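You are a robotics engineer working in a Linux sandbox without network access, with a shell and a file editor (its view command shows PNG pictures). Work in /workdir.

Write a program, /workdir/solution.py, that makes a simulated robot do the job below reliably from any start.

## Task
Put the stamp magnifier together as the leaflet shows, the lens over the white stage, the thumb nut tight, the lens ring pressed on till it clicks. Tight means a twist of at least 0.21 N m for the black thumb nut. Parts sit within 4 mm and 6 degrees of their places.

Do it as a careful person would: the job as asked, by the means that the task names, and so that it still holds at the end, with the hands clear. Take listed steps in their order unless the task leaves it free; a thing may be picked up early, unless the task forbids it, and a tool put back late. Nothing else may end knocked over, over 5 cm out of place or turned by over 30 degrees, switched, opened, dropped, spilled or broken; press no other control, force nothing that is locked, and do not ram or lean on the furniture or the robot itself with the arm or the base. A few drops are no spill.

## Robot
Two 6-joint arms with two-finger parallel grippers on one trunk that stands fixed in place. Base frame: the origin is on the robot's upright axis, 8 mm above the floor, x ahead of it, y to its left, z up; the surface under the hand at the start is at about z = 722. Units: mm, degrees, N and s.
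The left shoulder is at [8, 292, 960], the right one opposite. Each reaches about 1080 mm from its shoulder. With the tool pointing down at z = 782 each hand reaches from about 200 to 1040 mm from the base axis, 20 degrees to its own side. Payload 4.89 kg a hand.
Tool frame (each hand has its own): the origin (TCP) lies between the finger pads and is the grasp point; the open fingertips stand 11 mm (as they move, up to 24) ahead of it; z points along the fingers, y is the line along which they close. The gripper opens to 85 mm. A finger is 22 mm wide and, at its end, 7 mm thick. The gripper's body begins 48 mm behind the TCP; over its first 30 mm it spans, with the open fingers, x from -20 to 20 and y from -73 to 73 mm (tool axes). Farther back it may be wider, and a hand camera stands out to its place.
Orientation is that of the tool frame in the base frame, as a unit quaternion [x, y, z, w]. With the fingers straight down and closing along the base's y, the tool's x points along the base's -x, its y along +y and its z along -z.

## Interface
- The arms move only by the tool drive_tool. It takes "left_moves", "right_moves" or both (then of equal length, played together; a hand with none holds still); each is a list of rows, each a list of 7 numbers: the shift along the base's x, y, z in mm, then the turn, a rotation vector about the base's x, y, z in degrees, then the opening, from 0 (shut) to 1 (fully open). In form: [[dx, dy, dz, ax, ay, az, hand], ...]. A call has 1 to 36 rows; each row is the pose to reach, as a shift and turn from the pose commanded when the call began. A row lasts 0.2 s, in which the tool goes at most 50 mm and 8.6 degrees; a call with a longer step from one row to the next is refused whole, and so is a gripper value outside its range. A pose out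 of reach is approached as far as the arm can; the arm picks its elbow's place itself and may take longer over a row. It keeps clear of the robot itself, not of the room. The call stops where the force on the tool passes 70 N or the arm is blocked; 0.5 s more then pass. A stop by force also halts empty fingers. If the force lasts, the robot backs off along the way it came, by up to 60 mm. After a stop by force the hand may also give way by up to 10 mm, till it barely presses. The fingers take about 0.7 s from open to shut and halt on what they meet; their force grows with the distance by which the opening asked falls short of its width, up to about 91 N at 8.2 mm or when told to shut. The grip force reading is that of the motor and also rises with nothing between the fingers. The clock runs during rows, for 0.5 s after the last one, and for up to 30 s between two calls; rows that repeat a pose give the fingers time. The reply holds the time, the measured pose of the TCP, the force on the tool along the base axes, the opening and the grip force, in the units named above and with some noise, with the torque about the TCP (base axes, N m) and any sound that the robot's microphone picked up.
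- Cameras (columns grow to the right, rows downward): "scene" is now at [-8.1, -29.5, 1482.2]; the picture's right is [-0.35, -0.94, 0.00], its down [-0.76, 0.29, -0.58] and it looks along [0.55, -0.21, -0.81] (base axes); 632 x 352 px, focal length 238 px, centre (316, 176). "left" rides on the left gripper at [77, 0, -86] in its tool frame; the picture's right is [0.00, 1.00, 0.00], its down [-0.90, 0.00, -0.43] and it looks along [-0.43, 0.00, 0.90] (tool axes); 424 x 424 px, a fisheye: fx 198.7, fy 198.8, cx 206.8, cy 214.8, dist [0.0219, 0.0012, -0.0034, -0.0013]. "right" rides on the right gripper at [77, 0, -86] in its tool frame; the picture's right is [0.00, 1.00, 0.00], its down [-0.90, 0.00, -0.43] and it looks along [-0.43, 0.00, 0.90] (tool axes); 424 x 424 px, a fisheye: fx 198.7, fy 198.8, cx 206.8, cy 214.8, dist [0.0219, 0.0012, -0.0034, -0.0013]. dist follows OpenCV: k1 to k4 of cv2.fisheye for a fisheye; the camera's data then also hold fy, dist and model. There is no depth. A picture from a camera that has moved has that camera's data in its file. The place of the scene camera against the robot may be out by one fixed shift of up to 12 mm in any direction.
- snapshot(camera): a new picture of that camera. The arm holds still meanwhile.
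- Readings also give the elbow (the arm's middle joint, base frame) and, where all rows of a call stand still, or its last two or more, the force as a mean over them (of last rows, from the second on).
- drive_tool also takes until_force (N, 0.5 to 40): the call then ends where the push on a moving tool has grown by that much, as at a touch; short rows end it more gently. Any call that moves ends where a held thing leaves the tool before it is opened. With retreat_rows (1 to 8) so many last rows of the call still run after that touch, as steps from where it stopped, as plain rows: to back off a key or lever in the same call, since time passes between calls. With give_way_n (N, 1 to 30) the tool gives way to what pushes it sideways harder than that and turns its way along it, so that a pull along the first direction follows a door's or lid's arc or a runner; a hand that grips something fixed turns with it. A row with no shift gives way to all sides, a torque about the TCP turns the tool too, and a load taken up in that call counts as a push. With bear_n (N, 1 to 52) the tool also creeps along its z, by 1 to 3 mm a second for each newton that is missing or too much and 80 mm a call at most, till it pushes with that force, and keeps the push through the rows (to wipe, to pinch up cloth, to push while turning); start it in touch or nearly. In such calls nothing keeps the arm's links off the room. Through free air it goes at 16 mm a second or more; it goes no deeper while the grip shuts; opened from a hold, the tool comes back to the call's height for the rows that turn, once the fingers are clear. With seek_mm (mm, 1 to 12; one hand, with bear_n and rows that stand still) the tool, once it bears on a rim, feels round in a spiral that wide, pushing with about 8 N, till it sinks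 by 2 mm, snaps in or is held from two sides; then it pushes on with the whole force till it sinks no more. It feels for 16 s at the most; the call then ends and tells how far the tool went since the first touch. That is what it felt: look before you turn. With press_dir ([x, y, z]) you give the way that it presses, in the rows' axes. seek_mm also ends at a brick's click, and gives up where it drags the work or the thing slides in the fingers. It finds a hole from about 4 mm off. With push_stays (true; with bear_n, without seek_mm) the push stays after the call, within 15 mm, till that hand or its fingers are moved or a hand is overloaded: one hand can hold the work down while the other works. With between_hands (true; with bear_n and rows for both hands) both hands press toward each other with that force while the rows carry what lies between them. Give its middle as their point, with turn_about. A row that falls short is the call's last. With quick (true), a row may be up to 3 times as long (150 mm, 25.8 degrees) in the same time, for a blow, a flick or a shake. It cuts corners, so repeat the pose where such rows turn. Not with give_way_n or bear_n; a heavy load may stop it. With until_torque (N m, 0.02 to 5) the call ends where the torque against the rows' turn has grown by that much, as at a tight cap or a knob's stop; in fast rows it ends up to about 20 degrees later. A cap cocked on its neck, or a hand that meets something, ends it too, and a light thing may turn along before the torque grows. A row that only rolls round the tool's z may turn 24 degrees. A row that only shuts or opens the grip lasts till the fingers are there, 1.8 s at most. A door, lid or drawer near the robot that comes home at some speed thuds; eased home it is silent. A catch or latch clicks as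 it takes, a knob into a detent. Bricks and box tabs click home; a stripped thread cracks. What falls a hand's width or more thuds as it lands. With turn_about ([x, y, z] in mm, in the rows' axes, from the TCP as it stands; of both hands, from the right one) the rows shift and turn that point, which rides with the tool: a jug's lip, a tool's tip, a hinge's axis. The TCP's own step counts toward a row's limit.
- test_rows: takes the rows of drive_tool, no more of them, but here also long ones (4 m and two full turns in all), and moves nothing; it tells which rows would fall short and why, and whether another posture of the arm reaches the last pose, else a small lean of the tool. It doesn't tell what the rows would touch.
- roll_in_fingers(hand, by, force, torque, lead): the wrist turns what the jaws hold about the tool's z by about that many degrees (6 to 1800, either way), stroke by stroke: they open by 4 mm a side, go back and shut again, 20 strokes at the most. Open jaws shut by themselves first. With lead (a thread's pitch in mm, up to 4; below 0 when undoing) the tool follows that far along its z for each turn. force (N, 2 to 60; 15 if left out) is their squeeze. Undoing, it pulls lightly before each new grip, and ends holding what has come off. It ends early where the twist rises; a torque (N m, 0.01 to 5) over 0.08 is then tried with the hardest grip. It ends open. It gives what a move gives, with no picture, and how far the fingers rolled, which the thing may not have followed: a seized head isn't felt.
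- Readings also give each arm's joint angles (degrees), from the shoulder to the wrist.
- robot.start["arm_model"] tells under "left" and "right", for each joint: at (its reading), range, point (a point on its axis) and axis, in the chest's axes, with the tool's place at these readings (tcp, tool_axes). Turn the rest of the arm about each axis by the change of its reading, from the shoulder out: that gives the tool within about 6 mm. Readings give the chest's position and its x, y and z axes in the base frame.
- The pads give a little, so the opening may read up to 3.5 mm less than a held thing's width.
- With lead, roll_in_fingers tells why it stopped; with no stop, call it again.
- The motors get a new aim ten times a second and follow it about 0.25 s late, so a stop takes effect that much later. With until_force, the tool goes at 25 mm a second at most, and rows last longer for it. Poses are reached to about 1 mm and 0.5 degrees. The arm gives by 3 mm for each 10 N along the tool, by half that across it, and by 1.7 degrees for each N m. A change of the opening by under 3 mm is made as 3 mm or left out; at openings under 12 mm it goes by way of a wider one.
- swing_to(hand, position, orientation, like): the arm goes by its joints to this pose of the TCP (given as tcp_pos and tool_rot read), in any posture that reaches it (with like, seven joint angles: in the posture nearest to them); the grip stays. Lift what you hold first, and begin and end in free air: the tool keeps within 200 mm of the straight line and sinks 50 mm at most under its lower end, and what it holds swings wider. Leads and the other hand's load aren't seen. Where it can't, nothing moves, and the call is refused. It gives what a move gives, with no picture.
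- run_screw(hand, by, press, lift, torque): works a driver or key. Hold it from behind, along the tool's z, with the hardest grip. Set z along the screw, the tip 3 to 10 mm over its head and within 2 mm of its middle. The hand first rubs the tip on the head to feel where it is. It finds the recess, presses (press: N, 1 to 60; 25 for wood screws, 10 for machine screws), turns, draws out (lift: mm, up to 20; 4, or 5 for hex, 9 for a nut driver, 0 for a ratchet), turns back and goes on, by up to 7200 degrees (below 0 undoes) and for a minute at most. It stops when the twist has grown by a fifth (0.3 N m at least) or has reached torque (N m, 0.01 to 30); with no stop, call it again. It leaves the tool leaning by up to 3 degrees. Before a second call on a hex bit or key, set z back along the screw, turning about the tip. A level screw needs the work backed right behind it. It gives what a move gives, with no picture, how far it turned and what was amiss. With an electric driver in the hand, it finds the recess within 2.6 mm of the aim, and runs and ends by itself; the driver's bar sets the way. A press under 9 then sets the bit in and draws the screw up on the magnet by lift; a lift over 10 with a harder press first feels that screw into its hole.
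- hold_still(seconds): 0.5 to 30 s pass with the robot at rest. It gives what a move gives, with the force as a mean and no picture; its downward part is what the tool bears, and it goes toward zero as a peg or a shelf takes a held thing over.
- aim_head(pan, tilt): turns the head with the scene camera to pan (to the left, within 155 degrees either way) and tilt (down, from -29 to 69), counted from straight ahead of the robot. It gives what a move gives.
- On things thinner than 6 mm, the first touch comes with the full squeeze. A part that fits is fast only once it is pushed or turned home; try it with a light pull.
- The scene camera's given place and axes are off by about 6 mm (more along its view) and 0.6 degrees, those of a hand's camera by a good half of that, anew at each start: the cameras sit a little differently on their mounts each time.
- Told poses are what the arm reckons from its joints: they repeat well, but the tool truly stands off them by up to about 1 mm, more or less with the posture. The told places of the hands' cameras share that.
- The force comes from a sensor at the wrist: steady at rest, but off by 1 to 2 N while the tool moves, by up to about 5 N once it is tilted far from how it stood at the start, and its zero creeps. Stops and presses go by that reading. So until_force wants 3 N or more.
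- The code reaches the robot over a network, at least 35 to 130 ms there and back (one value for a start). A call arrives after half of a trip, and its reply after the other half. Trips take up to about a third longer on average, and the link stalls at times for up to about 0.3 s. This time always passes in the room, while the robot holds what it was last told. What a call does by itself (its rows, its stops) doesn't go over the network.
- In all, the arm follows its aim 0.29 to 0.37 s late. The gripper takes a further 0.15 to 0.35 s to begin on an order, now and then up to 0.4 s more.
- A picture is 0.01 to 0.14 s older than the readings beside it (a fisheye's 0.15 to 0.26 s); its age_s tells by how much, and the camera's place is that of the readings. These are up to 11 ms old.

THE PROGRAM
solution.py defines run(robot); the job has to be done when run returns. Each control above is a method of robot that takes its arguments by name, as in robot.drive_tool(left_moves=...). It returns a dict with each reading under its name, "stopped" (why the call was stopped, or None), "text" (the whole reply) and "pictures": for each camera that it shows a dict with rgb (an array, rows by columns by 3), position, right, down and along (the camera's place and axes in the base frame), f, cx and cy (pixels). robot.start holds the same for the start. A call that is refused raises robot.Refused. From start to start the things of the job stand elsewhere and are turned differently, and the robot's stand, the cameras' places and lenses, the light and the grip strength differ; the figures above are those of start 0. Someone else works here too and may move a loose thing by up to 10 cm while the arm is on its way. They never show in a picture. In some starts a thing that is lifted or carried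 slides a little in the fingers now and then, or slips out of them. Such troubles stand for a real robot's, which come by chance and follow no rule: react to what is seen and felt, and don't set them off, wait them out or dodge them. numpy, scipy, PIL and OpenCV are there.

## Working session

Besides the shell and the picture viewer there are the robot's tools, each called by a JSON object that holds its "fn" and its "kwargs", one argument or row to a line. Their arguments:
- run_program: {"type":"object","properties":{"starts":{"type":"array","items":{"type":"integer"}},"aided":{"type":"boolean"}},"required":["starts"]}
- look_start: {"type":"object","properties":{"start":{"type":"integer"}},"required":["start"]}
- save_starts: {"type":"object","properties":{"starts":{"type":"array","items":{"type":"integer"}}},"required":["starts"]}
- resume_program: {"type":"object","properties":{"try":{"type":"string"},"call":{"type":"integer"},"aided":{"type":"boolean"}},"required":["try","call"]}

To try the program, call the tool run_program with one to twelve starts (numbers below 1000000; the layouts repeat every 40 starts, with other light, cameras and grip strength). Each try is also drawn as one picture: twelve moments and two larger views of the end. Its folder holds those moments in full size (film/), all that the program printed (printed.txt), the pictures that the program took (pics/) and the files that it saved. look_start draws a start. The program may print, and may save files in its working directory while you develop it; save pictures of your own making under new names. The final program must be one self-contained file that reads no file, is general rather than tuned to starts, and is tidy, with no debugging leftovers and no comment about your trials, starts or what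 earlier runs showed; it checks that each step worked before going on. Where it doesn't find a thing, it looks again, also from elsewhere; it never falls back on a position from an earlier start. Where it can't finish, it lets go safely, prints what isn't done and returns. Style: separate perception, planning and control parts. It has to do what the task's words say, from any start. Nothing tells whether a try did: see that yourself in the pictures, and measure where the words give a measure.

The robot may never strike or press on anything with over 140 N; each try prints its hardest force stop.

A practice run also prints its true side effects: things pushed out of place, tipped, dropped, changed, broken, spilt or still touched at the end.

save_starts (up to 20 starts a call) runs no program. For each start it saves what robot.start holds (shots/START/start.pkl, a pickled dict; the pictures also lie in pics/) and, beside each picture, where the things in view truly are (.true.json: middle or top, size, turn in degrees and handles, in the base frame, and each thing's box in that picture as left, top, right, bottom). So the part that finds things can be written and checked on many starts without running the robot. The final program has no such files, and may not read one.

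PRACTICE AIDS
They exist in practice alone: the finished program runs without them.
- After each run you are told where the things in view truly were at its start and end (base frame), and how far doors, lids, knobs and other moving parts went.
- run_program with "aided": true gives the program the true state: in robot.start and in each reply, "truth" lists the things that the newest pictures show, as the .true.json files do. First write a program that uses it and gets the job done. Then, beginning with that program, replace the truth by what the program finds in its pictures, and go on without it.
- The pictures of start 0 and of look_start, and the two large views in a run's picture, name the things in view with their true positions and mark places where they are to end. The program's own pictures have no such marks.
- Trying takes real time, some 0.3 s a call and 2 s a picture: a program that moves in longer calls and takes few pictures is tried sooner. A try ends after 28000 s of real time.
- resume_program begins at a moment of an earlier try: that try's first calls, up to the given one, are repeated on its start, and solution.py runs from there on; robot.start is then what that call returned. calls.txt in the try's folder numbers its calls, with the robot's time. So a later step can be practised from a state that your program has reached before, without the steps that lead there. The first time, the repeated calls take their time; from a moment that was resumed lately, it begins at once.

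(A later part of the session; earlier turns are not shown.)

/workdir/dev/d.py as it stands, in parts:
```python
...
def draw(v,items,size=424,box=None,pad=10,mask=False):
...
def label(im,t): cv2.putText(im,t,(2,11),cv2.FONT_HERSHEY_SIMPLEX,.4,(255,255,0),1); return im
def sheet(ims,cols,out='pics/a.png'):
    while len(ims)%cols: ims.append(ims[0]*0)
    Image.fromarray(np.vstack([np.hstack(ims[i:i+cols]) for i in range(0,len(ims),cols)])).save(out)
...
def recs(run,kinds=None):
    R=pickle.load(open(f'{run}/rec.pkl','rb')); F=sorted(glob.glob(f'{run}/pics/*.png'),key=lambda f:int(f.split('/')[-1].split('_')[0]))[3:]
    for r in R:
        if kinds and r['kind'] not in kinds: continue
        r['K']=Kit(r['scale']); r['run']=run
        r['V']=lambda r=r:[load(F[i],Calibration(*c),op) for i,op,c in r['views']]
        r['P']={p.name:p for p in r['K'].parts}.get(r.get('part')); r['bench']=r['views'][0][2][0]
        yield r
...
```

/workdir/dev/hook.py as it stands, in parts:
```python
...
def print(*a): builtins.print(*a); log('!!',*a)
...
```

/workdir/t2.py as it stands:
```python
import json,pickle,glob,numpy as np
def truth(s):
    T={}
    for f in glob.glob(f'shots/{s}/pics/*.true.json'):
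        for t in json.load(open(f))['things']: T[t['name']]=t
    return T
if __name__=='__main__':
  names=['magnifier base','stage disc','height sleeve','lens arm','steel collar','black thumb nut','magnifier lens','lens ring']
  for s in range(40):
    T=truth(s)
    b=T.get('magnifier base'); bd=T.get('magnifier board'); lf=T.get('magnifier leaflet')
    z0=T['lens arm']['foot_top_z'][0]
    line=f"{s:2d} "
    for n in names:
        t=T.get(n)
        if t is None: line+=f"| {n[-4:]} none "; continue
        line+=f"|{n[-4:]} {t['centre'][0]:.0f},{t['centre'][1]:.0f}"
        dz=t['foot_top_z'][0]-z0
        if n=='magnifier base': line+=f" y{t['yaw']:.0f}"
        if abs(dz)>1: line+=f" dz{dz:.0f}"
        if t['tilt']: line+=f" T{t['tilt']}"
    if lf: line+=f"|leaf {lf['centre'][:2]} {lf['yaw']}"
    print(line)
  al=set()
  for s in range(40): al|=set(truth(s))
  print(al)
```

```bash
cd /workdir; for s in 11 4 29; do echo == $s; ./L 016_start$s | grep -v "inspect\|closed" | cut -c1-170 | tail -n +5; done
```

```text
== 11
#52 hold e disc t0 sc 0.67 err [0.5 0.6 -0.6] T0 seen [-0.2 0.2 -0.1] 1.2
#55 SLID e disc [-1.3 0.2 -1.1] 0 45.6
#55 feel True [0.4 0.1 0.3] [-0.2 0.1 0.6]
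#61 home e disc [-0.2 0.6 1.5] t0 sc 0.68 err [0.3 1.2 -0.2] T0 True drift [0.3 -0. ] -0.1 0.54
#73 hold sleeve t0 sc 0.61 err [0.7 0.7 -1.1] T0 seen [-0.3 0.2 -0.3] -0.7
#76 feel True [-0.2 -0.5 0.2] [0.1 -0.2 1. ]
#82 home sleeve [-0.3 -0.9 1.4] t0 sc 0.57 err [0.3 0.8 0.5] T0 True drift [-0.1 0.4] 0.1 0.60
#86 restage right 1.4 [0.1 0.5 -0.9] [29.9 -0. 37.1] -> [0.1 0.5 -0.9] [7.1 128.4 28.4] 0
#97 feel True [12.9 140.6 -70.6] [0.9 0.8 -0.4]
#113 hold ns arm t0 sc 0.69 err [0.7 0.3 -0.9] T0 seen [-0.8 0.1 -0.6] -1.8
#115 feel True [-0.2 -0.2 10.8] [-0.2 0.1 -2. ]
#116 bear None [-0.1 -0.6 6.3] [0.2 0.3 -2.1]
#122 home ns arm [0. 0.2 -1.1] t1 sc 0.62 err [0.7 0.8 -1.3] T2 True drift [-0.2 -0.3] -0.0 0.53
#143 hold collar t0 sc 0.42 err [-0.1 -0.5 -1.2] T1 seen [-0.6 0.4 0.1] -3.2
#146 feel True [0.3 0.4 -0. ] [0.1 0. 1.7]
#152 home collar [0.7 0.7 -0.6] t4 sc 0.45 err [0.8 0.1 -0.3] T2 True drift [0.2 -0.3] 0.0 0.68
#164 hold mb nut t0 sc 0.35 err [-0.8 -0.1 -0.6] T0 seen [-0.2 0.1 -1.4] -0.1
#167 feel True [-0.1 -0.1 6.7] [0.1 0.2 1.3]
#173 home mb nut [0.4 -0.2 8.2] t1 sc 0.55 err [0.1 0.4 0.6] T0 True drift [-0.2 0.1] 0.0 0.64
#176 >> roll_in_fingers right None ['fingers rolled: 1020.0', 'strokes: 7'] [-0.1, 0.1, 0.3] 39.1
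#177 >> roll_in_fingers right None ['fingers rolled: 900.0', 'strokes: 6'] [-0.4, 0.9, 1.1] 39.1
#178 >> roll_in_fingers right the twist at the wrist rose to the torque asked for ['fingers rolled: 80.0', 'strokes: 3'] [-0.2, 0.1, 0.8] 39.1
#178 screw True [-0.3 -39. 119.5] [-0.2 0.1 0.8] [-2. 2. 1.] 39.1
#179 >> roll_in_fingers right the twist at the wrist rose to the torque asked for ['fingers rolled: 0.0', 'strokes: 2'] [-0.4, 0.6, 1.1] 39.1
#179 screw True [-0.2 -39.1 119.6] [-0.4 0.6 1.1] [-9. -4. 3.] 39.1
#184 home mb nut [0.2 -0.3 0.5] t1 sc 0.57 err [-0. 0.4 0. ] T0 True drift [0.1 0. ] -0.0 0.67
#188 restage right 0.0 [0.1 -0. -1. ] [6. 0. 17.7] -> [0.1 -0. -1. ] [-136.3 -120.7 11.6] 1
#198 feel True [-140.2 -150.3 -96.7] [0.3 0.4 2. ]
#213 hold r lens t0 sc 0.50 err [1. 0.5 -1.4] T0 seen [-0.3 0.5 0.6] -1.4
#215 feel True [-0. -0.1 0.9] [0.3 -0.7 1.3]
#221 home r lens [-0.3 0. 0.9] t1 sc 0.47 err [0.8 0.7 -1. ] T1 True drift [-0. 0.1] 0.0 0.57
#226 restage right 0.0 [0. 0. -1.] [4. 0. 13.] -> [0. 0. -1.] [-136.1 -120.7 7.7] 1
#233 SLID s ring [-0.4 0.3 3. ] 0 55.9
#234 feel True [-140.1 -151.1 -94.2] [0.4 0.9 1.7]
#251 hold s ring t0 sc 0.46 err [0.9 0.7 -1.1] T0 seen [-0.5 0.3 -0.6] 0.5
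#254 feel True [0.6 -0. 0.6] [0.5 -0.7 1.2]
#260 home s ring [0.5 0.3 2.1] t2 sc 0.49 err [0.6 0.8 0.1] T1 True drift [-0.1 -0. ] 0.0 0.53
#264 feel True [0.5 30.9 124.4] [0.3 -0.6 1.8] [9. 4. 3.] 35.7
#265 push 11.1 [0.9 30.9 124.1] [-1. 0.3 11.1] [3. 7. 3.] 36.1
#266 push 22.0 [1. 30.8 124.1] [-2.9 0.8 22. ] [10. 17. 1.] 33.1
#267 push 32.3 [1. 30.8 123.9] [-2.7 1. 32.3] [11. 29. 0.] 33.4
#268 push 41.1 [1.3 30.9 123.5] [-4.3 1.8 41.1] [15. 28. 1.] 34.6
#269 >> drive_tool left None ['heard: snap'] [-5.5, 3.0, 47.8] 34.6
#269 push 47.8 [1. 30.9 122.4] [-5.5 3. 47.8] [19. 73. -1.] 34.6
#270 >> drive_tool left stopped in row 11 (left hand): the held thing left the tool; the commanded pose is now the measured one [] [0.2, 0.1, 0.5] 32.3
#270 push 0.5 [0.6 30.9 129.2] [0.2 0.1 0.5] [2. 5. 2.] 32.3
#276 home s ring [0.4 0.3 0.8] t2 sc 0.50 err [0.6 0.8 0.8] T1 True drift [0.1 -0. ] 0.0 0.57
#276 !! The magnifier is assembled: the nut is tight and the ring has clicked.
#277 cpu 33
== 4
#51 >> drive_tool left stopped in row 4 (left hand): the held thing left the tool; the commanded pose is now the measured one [] [0.4, 0.3, -0.3] 38.8
#52 !! Setback: the stage disc slipped out of the fingers
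#56 home e disc [0.3 0.6 0.1] t5 sc 0.01 err [79.2 -111.3 14.4] T0 True drift [0.3 -0.2] -0.1 0.61
#102 hold e disc t0 sc 0.74 err [0.8 -0.4 0.7] T0 seen [-0.3 -0.2 -0.5] -0.6
#104 feel True [-0.1 -0.2 3.1] [-0.3 0.1 -1.5]
#105 bear None [0.3 0. 0.3] [-2.2 2.4 5.2]
#111 home e disc [-0.2 -0.4 1.1] t0 sc 0.75 err [1. -0.2 1.3] T0 True drift [0.1 0.1] -0.0 0.57
#115 restage left 0.0 [0. 0.6 -0.8] [9.1 0. 14.9] -> [0.4 -0.7 -0.6] [-28.3 165.3 30.2] 2
#124 feel True [-19.8 189.5 -13. ] [-3. 2.6 -1.9]
#140 hold sleeve t0 sc 0.61 err [-0.2 -0.1 0.4] T179 seen [-0. 0.3 -0.2] -0.6
#143 feel True [0.2 0. 15.2] [0.2 1.1 -0.5]
#144 bear None [0.3 -0. 11.1] [-2.1 4.6 4. ]
#150 home sleeve [-0.1 -0.6 1.4] t0 sc 0.61 err [0.8 -1.2 2.5] T180 True drift [-0.3 -0.2] 0.1 0.62
#164 hold ns arm t0 sc 0.60 err [0.4 0.1 0.6] T0 seen [-0.1 -0. -1.4] -0.9
#166 SLID ns arm [-0.7 1.9 0.4] 0 21.6
#166 feel True [0.6 0.7 2.1] [-1.1 0.7 -3.6]
#167 bear None [0.5 0.5 -0.2] [-1.7 1.8 4.7]
#173 home ns arm [0.2 0.3 -1.1] t1 sc 0.63 err [0.7 -0.9 1.3] T2 True drift [-0.1 -0.1] 0.0 0.51
#188 hold collar t0 sc 0.36 err [-0.3 0.3 0.1] T1 seen [-0.6 0. -1.1] -2.8
#190 feel True [0.5 -0.1 -0.3] [-0.3 0.5 1.6]
#196 home collar [0.7 0. 0.1] t3 sc 0.48 err [-0.1 -0.1 0. ] T2 True drift [0.3 -0.1] 0.0 0.68
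#209 hold mb nut t0 sc 0.34 err [0.3 -0.2 0.2] T0 seen [-0.2 0.1 -0.6] -0.4
#211 feel True [0.3 0.1 6.8] [-0.9 0. 1. ]
#217 home mb nut [-0.1 0.2 8.1] t0 sc 0.61 err [0.1 -0.2 1.2] T0 True drift [-0.2 -0.1] 0.0 0.65
#220 >> roll_in_fingers right None ['fingers rolled: 1030.0', 'strokes: 7'] [-0.5, -0.2, -0.2] 38.8
#221 >> roll_in_fingers right None ['fingers rolled: 900.0', 'strokes: 6'] [-0.5, 0.3, 0.1] 38.8
#222 >> roll_in_fingers right the twist at the wrist rose to the torque asked for ['fingers rolled: 126.0', 'strokes: 3'] [-0.3, -0.1, 0.3] 39.2
#222 screw True [-0.7 -39.4 119.4] [-0.3 -0.1 0.3] [-1. -3. 0.] 39.2
#223 >> roll_in_fingers right the twist at the wrist rose to the torque asked for ['fingers rolled: 0.0', 'strokes: 2'] [-0.7, 0.0, -0.5] 39.2
#223 screw True [-0.7 -39.4 119.6] [-0.7 0. -0.5] [-1. -10. -2.] 39.2
#228 home mb nut [-0.6 0.2 1.2] t1 sc 0.57 err [0.4 0.3 1.3] T0 True drift [-0.1 -0.4] -0.1 0.67
#241 hold r lens t0 sc 0.53 err [0.7 0.1 1.1] T0 seen [-0.1 -0.3 -0.2] -1.3
#243 feel True [0.4 0.3 0.6] [-0.6 1. 1. ]
#249 home r lens [0.1 0.2 0.6] t1 sc 0.54 err [0.6 -0.3 1. ] T1 True drift [-0.1 0.2] 0.0 0.57
#264 hold s ring t0 sc 0.47 err [0.6 0.3 -0.6] T1 seen [-0.2 -0. -0.9] -0.9
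#267 feel True [0.2 0.3 0.9] [-0.6 -0.2 0.8]
#273 home s ring [-0.4 0.7 1.6] t3 sc 0.53 err [-0.4 0.1 0.9] T1 True drift [-0. -0.5] 0.0 0.52
#276 feel True [-0. 30.4 124.8] [-0.2 0.3 1.8] [-8. -4. 0.] 35.2
#277 push 11.4 [0.3 30.5 124.4] [-1.8 -0.5 11.4] [-17. 2. 0.] 35.2
#278 push 22.6 [0.6 30.6 124.2] [-4.1 -2.1 22.6] [-19. 14. 0.] 36.0
#279 push 31.3 [0.7 30.7 124. ] [-4.4 -2.9 31.3] [-24. 15. 0.] 36.0
#280 >> drive_tool right None ['heard: snap'] [-6.9, -5.2, 41.7] 36.4
#280 push 41.7 [0.7 30.6 122.7] [-6.9 -5.2 41.7] [-30. 34. -1.] 36.4
#281 push -0.7 [0.3 30.3 129.2] [-0.3 0.2 -0.7] [-7. -3. 1.] 35.2
#287 home s ring [0.1 0.4 0.3] t3 sc 0.56 err [0. 0.3 0.6] T1 True drift [-0. 0.4] -0.0 0.58
#287 !! The magnifier is assembled: the nut is tight and the ring has clicked.
#288 cpu 67
== 29
#51 SLID e disc [1.1 -0.6 2.8] 0 44.4
#52 hold e disc t0 sc 0.66 err [1. -0.7 2.2] T0 seen [0. 0.1 1.6] -0.7
#54 feel True [0.1 -0.4 2.6] [0.3 0.1 1. ]
#55 bear None [0.1 -0.3 2.5] [-1.5 0.8 6.2]
#61 home e disc [-0.5 0.5 1.8] t1 sc 0.69 err [0.2 -0.3 1.2] T0 True drift [-0.1 0. ] -0.0 0.50
#65 restage left 0.0 [-0. 0.6 -0.8] [8.9 -0. 15.1] -> [-0. 0.8 -0.6] [40.5 222.5 29.7] 2
#74 feel True [40.1 278.1 -13.1] [2.3 0. 2.7]
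#88 hold sleeve t0 sc 0.60 err [-0.3 -0.1 -1.4] T180 seen [-0.5 0.2 -1.8] -1.1
#90 feel True [-0. -0.1 -0.9] [0.1 0.1 0.8]
#96 home sleeve [0.4 0.5 1. ] t1 sc 0.42 err [0. 1.2 0.6] T180 True drift [0.2 0.3] 0.1 0.52
#109 SLID ns arm [-0.1 -0.1 1.4] 3 20.6
#110 hold ns arm t0 sc 0.61 err [0.5 0.1 0.5] T3 seen [-0.6 0.4 0.9] 2.1
#112 feel True [-0.2 0. 3.8] [-0.2 -0.1 -1.5]
#113 bear None [-0.1 0.1 3.7] [-2.2 1.5 6.7]
#119 home ns arm [0. -0.1 2.2] t1 sc 0.56 err [-0.1 -0.2 0.3] T3 True drift [-0.1 0.2] -0.0 0.48
#132 hold collar t0 sc 0.35 err [0.3 0.6 -0.2] T1 seen [-0.4 -0. -0.2] -2.0
#135 feel True [-0.1 -0.4 -0.4] [0.9 0.1 1.3]
#141 home collar [-0.1 0.6 -0.4] t3 sc 0.57 err [0. -0.2 -0.4] T2 True drift [0. -0.9] -0.0 0.67
#152 >> drive_tool right stopped in row 10 (right hand): the held thing left the tool; the commanded pose is now the measured one ['heard: thud'] [0.3, 
#153 !! Setback: the black thumb nut slipped out of the fingers
#157 home mb nut [-0.4 -0.7 0.7] t0 sc 0.10 err [-5. 132.8 89.6] T0 True drift [0.1 0.3] 0.0 0.67
#174 hold mb nut t0 sc 0.42 err [-0.3 -0.2 -0.6] T1 seen [0. 0.1 -1.3] 3.7
#176 feel True [-0. -0.2 7.4] [-0.1 0.4 2.3]
#182 home mb nut [0.2 0.1 8.6] t2 sc 0.61 err [-0.7 0.4 0.5] T0 True drift [-0.2 -0.2] -0.0 0.63
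#185 >> roll_in_fingers right None ['fingers rolled: 1030.0', 'strokes: 7'] [0.1, 0.3, 1.1] 38.8
#186 >> roll_in_fingers right None ['fingers rolled: 900.0', 'strokes: 6'] [0.2, 0.9, 0.7] 38.8
#187 >> roll_in_fingers right the twist at the wrist rose to the torque asked for ['fingers rolled: 407.0', 'strokes: 5'] [0.0, 0.8, 0.8] 38.8
#187 screw True [-0.3 -37.5 116.8] [0. 0.8 0.8] [-11. 2. 0.] 38.8
#188 >> roll_in_fingers right the twist at the wrist rose to the torque asked for ['fingers rolled: 0.0', 'strokes: 2'] [0.0, 0.5, 0.8] 38.8
#188 screw True [-0.3 -37.7 116.9] [0. 0.5 0.8] [-7. 2. 0.] 38.8
#193 home mb nut [0.2 -0.1 0.6] t4 sc 0.43 err [0.5 0.3 0.5] T0 True drift [0.1 0.1] 0.1 0.60
#205 hold r lens t0 sc 0.44 err [-0.3 0.4 -0.6] T0 seen [-0.3 -0.1 -0.8] 1.8
#207 feel True [-0.1 0.2 0.4] [0. 0.8 1.7]
#213 home r lens [-0.6 0.4 1.4] t1 sc 0.53 err [-0.2 0.6 0.8] T1 True drift [0. -0.1] -0.1 0.59
#227 hold s ring t0 sc 0.46 err [-0. 0.1 -0.3] T0 seen [-1. 0.3 -0.3] -4.0
#229 feel True [-0.3 0.1 0.1] [0.1 0.1 1.7]
#235 home s ring [0.3 0. 1.5] t3 sc 0.54 err [-0.2 0.2 0.8] T1 True drift [0. -0.1] -0.0 0.52
#237 feel True [-0.1 29.9 122. ] [-0.1 0.5 1.4] [-9. -1. 1.] 34.6
#238 push 12.0 [0.3 30.1 121.6] [-1.1 -0.4 12. ] [-16. 7. 1.] 34.6
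#239 push 22.8 [0.4 30.7 121.3] [-0.9 -1.5 22.8] [-21. 13. 1.] 34.6
#240 push 32.7 [0.6 30.7 121.1] [-2.3 -3.5 32.7] [-30. 23. 1.] 35.3
#241 >> drive_tool right None ['heard: snap'] [-4.3, -4.7, 42.2] 34.3
#241 push 42.2 [0.5 30.7 119.7] [-4.3 -4.7 42.2] [-34. 41. -2.] 34.3
#242 >> drive_tool right stopped in row 9 (right hand): the held thing left the tool; the commanded pose is now the measured one [] [0.2, 0.7, -0.1] 33.
#242 push -0.1 [-0.6 29.7 125.9] [0.2 0.7 -0.1] [-11. 5. -1.] 33.6
#248 home s ring [0.2 0.2 0.1] t3 sc 0.56 err [-0.3 0.4 0.4] T1 True drift [0. 0.1] -0.0 0.59
#248 !! The magnifier is assembled: the nut is tight and the ring has clicked.
#249 cpu 40
```

```bash
cd /workdir; export OMP_NUM_THREADS=1 OPENBLAS_NUM_THREADS=1; cat > dev/t5.py <<'E'
from d import *
ims=[]
for r in recs('runs/016_start10',['hold','home']):
    if r['n'] in (154,163,191,290):
        for v in r['V']():
            K=r['K']
            if r['kind']=='hold': ims.append(label(draw(v,[(K.arm,r['guess'])],380,'fit',30),str(r['n'])))
            else: ims.append(label(draw(v,[(K.arm,K.arm.home)],380,'fit',25),str(r['n'])))
        print(r['n'],r['truth']['lens arm'])
sheet(ims,4)
E
python dev/t5.py
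```

```text
154 {'name': 'lens arm', 'centre': [746.0, -114.0, 886.0], 'size': [109.0, 51.0, 20.0], 'yaw': -76.0, 'tilt': 10, 'foot_top_z': [867.0, 906.0]}
163 {'name': 'lens arm', 'centre': [745.0, -114.0, 837.0], 'size': [109.0, 51.0, 20.0], 'yaw': -76.0, 'tilt': 12, 'foot_top_z': [816.0, 858.0]}
191 {'name': 'lens arm', 'centre': [746.0, -113.0, 834.0], 'size': [109.0, 51.0, 20.0], 'yaw': -76.0, 'tilt': 5, 'foot_top_z': [819.0, 849.0]}
290 {'name': 'lens arm', 'centre': [746.0, -113.0, 831.0], 'size': [109.0, 51.0, 20.0], 'yaw': -76.0, 'tilt': 2, 'foot_top_z': [819.0, 843.0]}
```

View /workdir/pics/a.png

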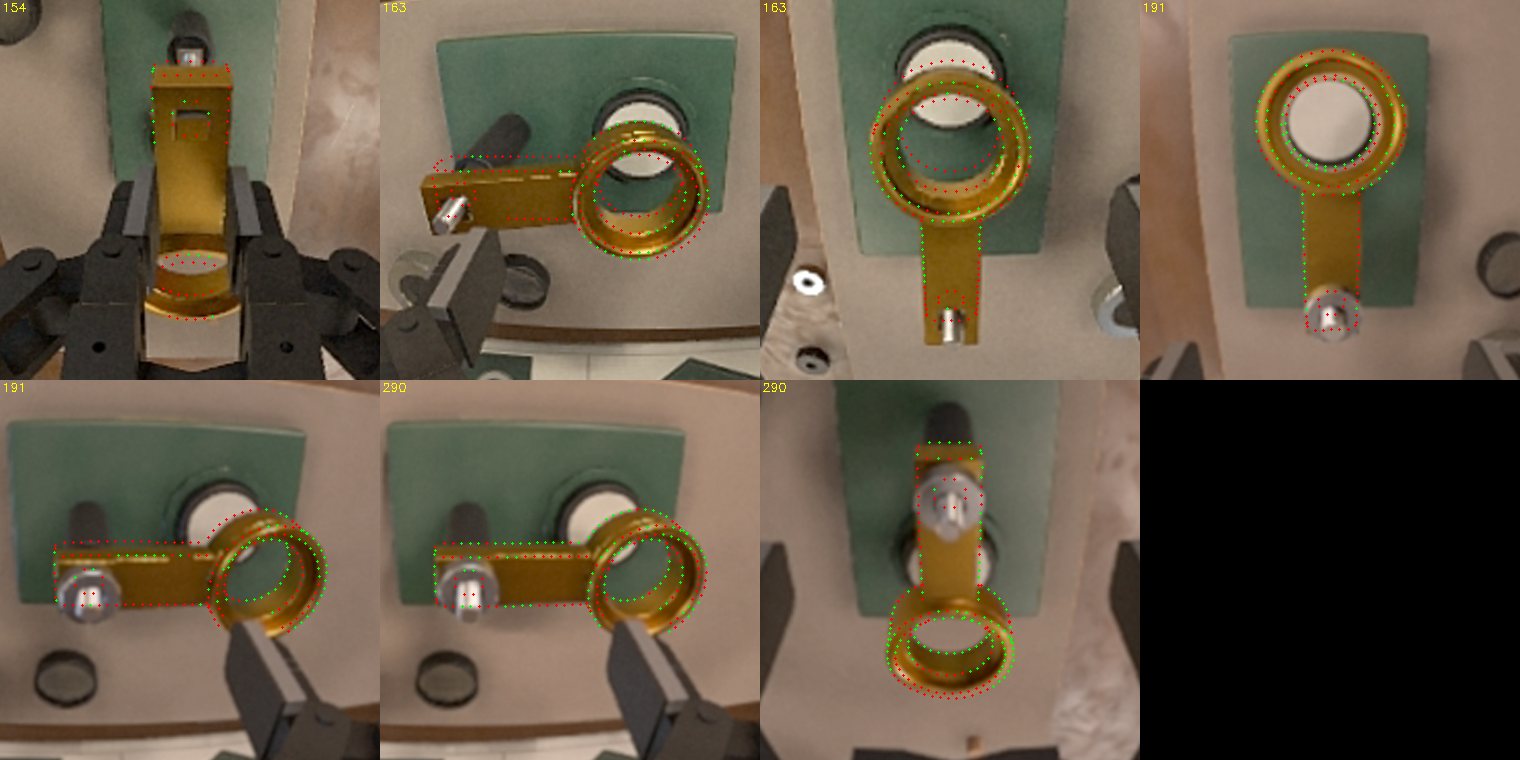

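```bash
cd /workdir; for s in 22 37 23 3; do echo == $s; ./L 016_start$s | grep -v "inspect.* sc 0.[4-9]\|closed\|push\|roll_in" | cut -c1-130 | tail -n +5; done; cat dev/t4.py; cat dev/ed.py
```

```text
== 22
#52 hold e disc t0 sc 0.74 err [0.7 -0.2 -0.4] T0 seen [-0.5 0.1 -1. ] -0.2
#55 feel True [0.6 0.4 0.1] [0.2 -0.4 0. ]
#61 home e disc [0.2 0.6 1.5] t1 sc 0.70 err [0. 0.1 1. ] T0 True drift [0.2 -0.2] -0.1 0.52
#75 hold sleeve t0 sc 0.57 err [0.1 0.7 0.5] T1 seen [-0.4 0.1 -1. ] -0.9
#78 feel True [-0.2 -0.2 0.3] [0.4 0.5 0.3]
#84 home sleeve [-0.1 -0.6 0.9] t0 sc 0.57 err [0. 0.6 0.9] T0 True drift [-0.1 -0. ] 0.1 0.59
#96 hold ns arm t0 sc 0.64 err [0.6 -0. 0.4] T0 seen [-0.3 -0. -1.2] -1.4
#98 feel True [0.1 -0.3 0.6] [-0.2 -0.1 -2.4]
#104 home ns arm [0.1 -0.5 -1.1] t0 sc 0.55 err [-0.3 0.2 0.2] T2 True drift [-0.2 0.2] -0.0 0.46
#117 hold collar t0 sc 0.34 err [-0.1 -0.1 -0.2] T1 seen [-0.6 -0. -1. ] -2.2
#120 feel True [0.8 0.6 -0.3] [0. 1.3 1. ]
#126 home collar [0.5 0.3 0.4] t3 sc 0.49 err [0.8 -0.3 0.2] T2 True drift [0.3 -0.1] -0.0 0.61
#130 restage right 0.0 [0.6 -0. -0.8] [-5.9 -0. 21.8] -> [0.4 0.7 -0.6] [-27.5 -162.4 24.5] 0
#139 feel True [-20.4 -111.6 -90. ] [0.1 1.4 3. ]
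#155 hold mb nut t0 sc 0.29 err [-0. -0.3 -0.6] T0 seen [-0.2 -0. -1.3] 2.5
#158 feel True [-0. 0.3 8.7] [0.9 0.4 0.7]
#164 home mb nut [0.1 0.2 9.5] t0 sc 0.49 err [0.6 -0.3 0.4] T0 True drift [0.2 0.1] -0.0 0.53
#171 screw True [-0.8 -37.9 118.1] [-0.1 -0.2 0.2] [2. -1. 1.] 38.4
#172 screw True [-0.7 -38.3 118.1] [1. 0.7 -0.2] [-10. 14. 1.] 38.8
#177 home mb nut [-0.3 -0. 1.4] t1 sc 0.49 err [0. 0.1 1.2] T0 True drift [-0. -0.4] -0.0 0.60
#191 hold r lens t0 sc 0.44 err [0.1 0.6 0.3] T1 seen [-0.7 0.1 0.2] -1.7
#193 feel True [-0.6 -0.7 0.4] [0. -0.3 0.5]
#199 home r lens [-0.3 -0.7 0.9] t1 sc 0.50 err [0.1 0.5 0.3] T1 True drift [-0.4 -0.1] 0.0 0.54
#220 hold s ring t0 sc 0.44 err [0.3 0.1 0.4] T0 seen [-0.3 0.1 -1.2] 0.4
#222 feel True [1.2 -0.1 0.7] [0.9 0.8 1.3]
#228 home s ring [0.4 -0.3 1.5] t3 sc 0.52 err [0.2 0.1 0.7] T1 True drift [0.2 0.1] -0.0 0.46
#231 feel True [0.5 31.1 122.8] [-0.1 0.6 1.3] [-7. 1. 2.] 35.3
#233 >> drive_tool right None ['heard: snap'] [-4.9, -2.7, 21.6] 35.7
#240 home s ring [0.2 0.2 1. ] t3 sc 0.54 err [0.2 -0.3 1.1] T1 True drift [0.1 0.1] -0.0 0.52
#240 !! The magnifier is assembled: the nut is tight and the ring has clicked.
#241 cpu 33
== 37
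#54 hold e disc t0 sc 0.71 err [0.4 0.4 -0.2] T0 seen [-0.3 0.4 -0.4] -0.7
#56 feel True [0.5 -0.2 0.2] [0.9 0.2 0.2]
#62 home e disc [0.3 0.3 1.4] t1 sc 0.72 err [0.4 0.6 1. ] T0 True drift [-0.1 -0.1] -0.0 0.54
#74 >> drive_tool left stopped in row 7 (left hand): the held thing left the tool; the commanded pose is now the measured one [] [
#75 !! Setback: the height sleeve slipped out of the fingers
#79 home sleeve [0.7 0.2 86.7] t2 sc 0.12 err [-162.8 -207.8 99.1] T0 False drift [-0.1 0.4] 0.0 0.63
#97 hold sleeve t0 sc 0.55 err [0.5 0.4 -0.1] T1 seen [-0.1 -0.1 0.1] -0.7
#100 feel True [0.4 -0.5 -0. ] [0.5 0.2 0.2]
#106 home sleeve [-0.4 -0.2 0.6] t1 sc 0.52 err [0.2 0. 0.1] T0 True drift [0.1 0. ] 0.0 0.60
#120 hold ns arm t0 sc 0.58 err [-0.2 0.1 0.3] T0 seen [-0. 0.4 0.1] 1.2
#122 feel True [0.2 -0.5 -0.2] [0.2 0.5 -1.9]
#128 home ns arm [0.1 0.1 -1.3] t1 sc 0.56 err [0.2 0.6 -0.1] T2 True drift [-0. -0.4] -0.0 0.53
#141 hold collar t0 sc 0.39 err [-0.4 -0.3 -0.2] T1 seen [-0.3 0.4 -0.5] -1.7
#144 feel True [-0.1 -0.1 21. ] [0.5 -0.4 -0.6]
#145 bear None [-0.3 -0.3 16.7] [0.7 0.4 0.3]
#146 hold collar t0 sc 0.36 err [-0.1 -0.2 0.1] T0 seen [-0.2 0.2 -0.2] -2.1
#147 >> drive_tool right stopped in row 2 (right hand): it sank and bears again, or is held from two sides; the commanded pose is 
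#147 seek None [0.3 -0.2 -0.4] [-0.2 -0.5 1.1]
#153 home collar [0.6 0.4 -1.1] t2 sc 0.44 err [1.2 0.2 -0.7] T2 True drift [0.2 -0.1] 0.1 0.66
#157 restage right 2.5 [0.2 0. -1. ] [-4.3 -0. 19.8] -> [-0.1 -0. -1. ] [-21.4 -210. 27.2] 0
#165 feel True [-20. -172.8 -86.5] [0. -0.3 0.5]
#179 hold mb nut t0 sc 0.36 err [-0.3 -0.3 0.1] T0 seen [-0.1 0.2 -0.9] -0.2
#181 feel True [0. -0.5 6.7] [0.2 -0.6 0.4]
#187 home mb nut [0.1 -0.1 7.3] t1 sc 0.54 err [0.6 0.8 0.4] T0 True drift [-0. -0.] -0.0 0.57
#192 screw True [-0.4 -38. 115.3] [-0.2 -0.1 0.4] [1. -3. -1.] 38.0
#193 screw True [-0.5 -38. 115.4] [-0.4 -1.1 0.5] [17. -7. -1.] 38.0
#198 home mb nut [0.1 -0. 0.9] t3 sc 0.57 err [0.4 0.5 1. ] T0 True drift [-0. -0.4] -0.1 0.67
#213 hold r lens t0 sc 0.48 err [0.7 -0.3 -0.5] T0 seen [-0.3 0.3 0.7] -1.3
#216 feel True [0.2 0.1 0.4] [0.7 -0.2 0.6]
#222 home r lens [0.2 0.4 0.5] t0 sc 0.45 err [0.2 0.7 0.1] T1 True drift [-0.2 0.4] 0.1 0.54
#227 inspect right s ring [117.4 -52.9 7.9] t0 sc 0.38 err [0.5 0.3 -0.1] T0
#245 hold s ring t0 sc 0.50 err [0.7 -0.2 0.3] T1 seen [0. 0.6 0.4] -3.5
#247 feel True [0.4 -0.9 0.6] [-0.4 -0.7 1.5]
#253 home s ring [0. 0.6 1.7] t3 sc 0.54 err [0.7 0.8 1.3] T1 True drift [-0.2 -0.4] 0.0 0.52
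#255 feel True [0.3 29.5 120.3] [0.1 -0.6 1.2] [8. 3. 1.] 33.6
#258 >> drive_tool right None ['heard: snap'] [-8.9, -5.8, 37.5] 32.4
#259 >> drive_tool right stopped in row 7 (right hand): the held thing left the tool; the commanded pose is now the measured one [
#265 home s ring [0.2 -0.1 -0. ] t3 sc 0.55 err [0.3 0.1 0.6] T1 True drift [0.6 0.1] -0.0 0.58
#265 !! The magnifier is assembled: the nut is tight and the ring has clicked.
#266 cpu 51
== 23
#44 restage left 0.0 [-0. -0.2 -1. ] [-2. 0. 17.3] -> [0.1 0.1 -1. ] [10. 150. 24.5] 1
#52 feel True [9.9 119.6 -11.7] [-0.8 -0.1 1. ]
#68 hold e disc t0 sc 0.71 err [0.3 -0.6 0.6] T0 seen [0.1 0. -0.6] -0.2
#70 feel True [0.2 -0.4 0. ] [-0.6 0.2 1.1]
#76 home e disc [-0.4 0.1 1.4] t1 sc 0.72 err [0.1 -0.1 2. ] T0 True drift [0.1 0.3] -0.1 0.55
#90 hold sleeve t0 sc 0.59 err [-0.8 0.1 0.7] T1 seen [-0.3 0. -0.3] -0.9
#92 feel True [0.4 -0.2 0.3] [0.1 0.1 0.2]
#98 home sleeve [0.5 -0.5 0.9] t1 sc 0.54 err [-0.1 -0.5 1.6] T0 True drift [-0.3 -0. ] 0.1 0.61
#110 hold ns arm t0 sc 0.65 err [0.1 -0.5 -0.1] T1 seen [0.1 0.1 -1.6] -1.0
#112 feel True [0.7 -0.2 9.4] [0.1 0.1 -2.1]
#113 bear None [0.6 -0.2 4.6] [-0.1 0.1 -1.9]
#119 home ns arm [-0.1 -0. -0.9] t1 sc 0.55 err [-0.6 -0.7 1.2] T2 True drift [0.2 -0.1] 0.1 0.52
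#132 hold collar t0 sc 0.34 err [-0.2 0.6 -0.2] T1 seen [-0.4 0. -1.2] -1.2
#135 feel True [0.4 0.4 -0.4] [0.2 0.1 2.4]
#141 home collar [0.8 -0.1 0.2] t1 sc 0.42 err [0.6 0.1 0.5] T2 True drift [0. -0.] -0.1 0.66
#155 hold mb nut t0 sc 0.30 err [-0.2 0.3 -0. ] T1 seen [-0.1 -0. -0.9] -0.2
#157 feel True [0.1 -0.2 7.7] [0.4 0. 1.2]
#163 home mb nut [-0. 0.1 9.1] t1 sc 0.62 err [-0.1 -0.1 1.1] T0 True drift [0.1 -0.4] 0.0 0.64
#170 screw True [-0.8 -37.4 116. ] [0.5 0.4 0.7] [-5. 7. 1.] 38.9
#171 screw True [-0.7 -37.3 116.1] [0.4 0.2 0.8] [-2. 6. 1.] 38.9
#176 home mb nut [-0.6 -0.2 1.4] t2 sc 0.44 err [0.2 -0.4 1.5] T0 True drift [-0.2 0.1] 0.0 0.61
#189 hold r lens t0 sc 0.44 err [0. -0.5 -0.1] T1 seen [-0.3 0.3 -0.2] -0.8
#191 feel True [0.2 0.4 0.4] [0.4 0.1 1.1]
#197 home r lens [-0.4 0.4 0.9] t1 sc 0.52 err [-0.1 -0.4 0.9] T1 True drift [-0. -0.] -0.1 0.56
#212 hold s ring t0 sc 0.47 err [-0.1 -0.2 -0.3] T0 seen [-0.8 0.1 0.5] -4.1
#214 feel True [0.5 0.1 0.5] [0. 0.7 2.2]
#220 home s ring [0.2 0.2 1.5] t3 sc 0.55 err [-0.3 -0.5 1. ] T1 True drift [-0.1 -0.3] 0.0 0.53
#222 feel True [-0.1 30. 120.8] [0.8 -0.1 1.7] [3. 12. 1.] 34.7
#223 >> drive_tool right None ['heard: snap'] [-0.5, -0.4, 8.8] 34.7
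#230 home s ring [0.1 0.3 0.6] t3 sc 0.57 err [0. -0.3 1.1] T1 True drift [0.4 0. ] 0.0 0.57
#230 !! The magnifier is assembled: the nut is tight and the ring has clicked.
#231 cpu 32
== 3
#54 hold e disc t0 sc 0.69 err [-0.1 0.5 -1.1] T0 seen [-0.3 0.4 -1.3] -1.3
#56 feel True [0.5 -0.4 0.2] [0.5 0.5 1.6]
#62 home e disc [0.1 0.3 1.9] t1 sc 0.71 err [-0.5 0.5 0.5] T0 True drift [-0.1 -0.2] -0.0 0.48
#74 hold sleeve t0 sc 0.41 err [-0.4 0.8 -1.3] T1 seen [-0.4 -0. -0.9] -1.1
#77 feel True [0. -0.1 -0.2] [1.3 0.9 1.6]
#83 home sleeve [0.1 0.3 2.9] t0 sc 0.46 err [0.6 1.2 2.2] T0 True drift [0.2 -0. ] -0.0 0.56
#96 hold ns arm t0 sc 0.59 err [-0.2 0.4 -0.7] T0 seen [-0.9 0.3 -1.3] -1.0
#99 feel True [-0.1 -0.4 -0.4] [1.4 0.9 -2. ]
#105 home ns arm [-0.2 -0.2 -0.7] t1 sc 0.53 err [-0.3 0.9 -0.6] T2 True drift [-0.1 0.3] 0.0 0.45
#118 hold collar t0 sc 0.39 err [-0. 0.4 -0.5] T0 seen [-0.6 0.1 -0.9] -2.4
#121 feel True [-0.3 0.2 0. ] [0.2 0.3 2.3]
#127 home collar [-0.2 0.5 -0.1] t2 sc 0.44 err [-0.1 -0.1 0.3] T2 True drift [-0. -0.2] -0.0 0.70
#140 hold mb nut t0 sc 0.40 err [-0.2 0.1 -0.6] T1 seen [-0. 0.1 -0.7] 3.4
#143 feel True [-0. 0.1 6.5] [1.2 0.1 0.2]
#149 home mb nut [-0.4 0.2 7.9] t1 sc 0.52 err [-0.3 0.7 1.4] T0 True drift [-0.1 0. ] 0.1 0.68
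#154 screw True [-1.5 -39.1 119.5] [0.3 0.5 0.6] [-8. 4. 1.] 40.8
#155 screw True [-1.5 -39.1 119.7] [0.1 1.1 1.2] [-16. 1. 1.] 40.8
#160 home mb nut [-0.9 0.1 1.4] t2 sc 0.46 err [-0.1 0.7 0.9] T0 True drift [-0.3 0.1] -0.0 0.63
#172 hold r lens t0 sc 0.50 err [0.2 0.3 -0.6] T1 seen [-0.6 0. -0.5] -0.5
#175 feel True [0.1 -0. 0.3] [-0.1 0.7 1.8]
#181 home r lens [-0.2 0.3 1.1] t1 sc 0.55 err [-0.5 -0. -0. ] T1 True drift [-0.4 -0.3] -0.2 0.58
#201 hold s ring t0 sc 0.49 err [0.1 -0. -0.5] T0 seen [-0.8 0.4 0.1] -3.1
#204 feel True [-0.4 -0.1 0.7] [0.7 1.6 2.5]
#210 home s ring [-0.4 -0.1 1.3] t3 sc 0.56 err [0.3 0.7 1.1] T1 True drift [0.1 0.2] 0.1 0.54
#212 feel True [0.7 31. 124.1] [1. 0.4 2.5] [-6. 10. 0.] 35.1
#215 >> drive_tool right None ['heard: snap'] [-5.7, -3.2, 35.4] 34.5
#216 >> drive_tool right stopped in row 7 (right hand): the held thing left the tool; the commanded pose is now the measured one [
#222 home s ring [0. 0.2 0.1] t3 sc 0.57 err [-0.1 0. 0.9] T1 True drift [0.2 0. ] 0.0 0.59
#222 !! The magnifier is assembled: the nut is tight and the ring has clicked.
#223 cpu 28
from d import *
np.set_printoptions(precision=1)
R={}; H=[]
for run in sorted(glob.glob('runs/'+sys.argv[1])):
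    for r in recs(run,['home']):
        K=r['K']; i=K.parts.index(r['P']); V=r['V']()
        for j in {i,min(i+1,6),5 if i==3 else i}:
            f=examine_home(K,K.parts[j],V); R.setdefault((K.parts[j].name[-6:],j==i),[]).append(f'{f.score:.2f}'[1:]+'H'*int(f.at_home()))
    for r in recs(run,['hold']):
        p=r['P']; held=inverse(r['tool'])@r['guess']; f=examine_hold(p,held,r['tool'],r['V']()[0]); d=f.centre-p.centre(held); a=length(rotation_vector(inverse(held)@f.pose))
        H.append([*d,a,f.score])
        if abs(d).max()>2 or a>7: print(run,p.name,d,round(a),round(f.score,2))
for k in sorted(R): print(k,*sorted(R[k],reverse=not k[1])[:9])
print(len(H),np.percentile(H,[2,50,98],axis=0).tolist().__repr__()[:0],np.percentile(H,[2,50,98],axis=0))
def sub(f,a,b):
    s=open(f).read(); assert a in s,(f,a); open(f,'w').write(s.replace(a,b))
def between(f,a,b,new):
    s=open(f).read(); i=s.index(a); j=s.index(b,i) if b else len(s); open(f,'w').write(s[:i]+new+s[j:])
```

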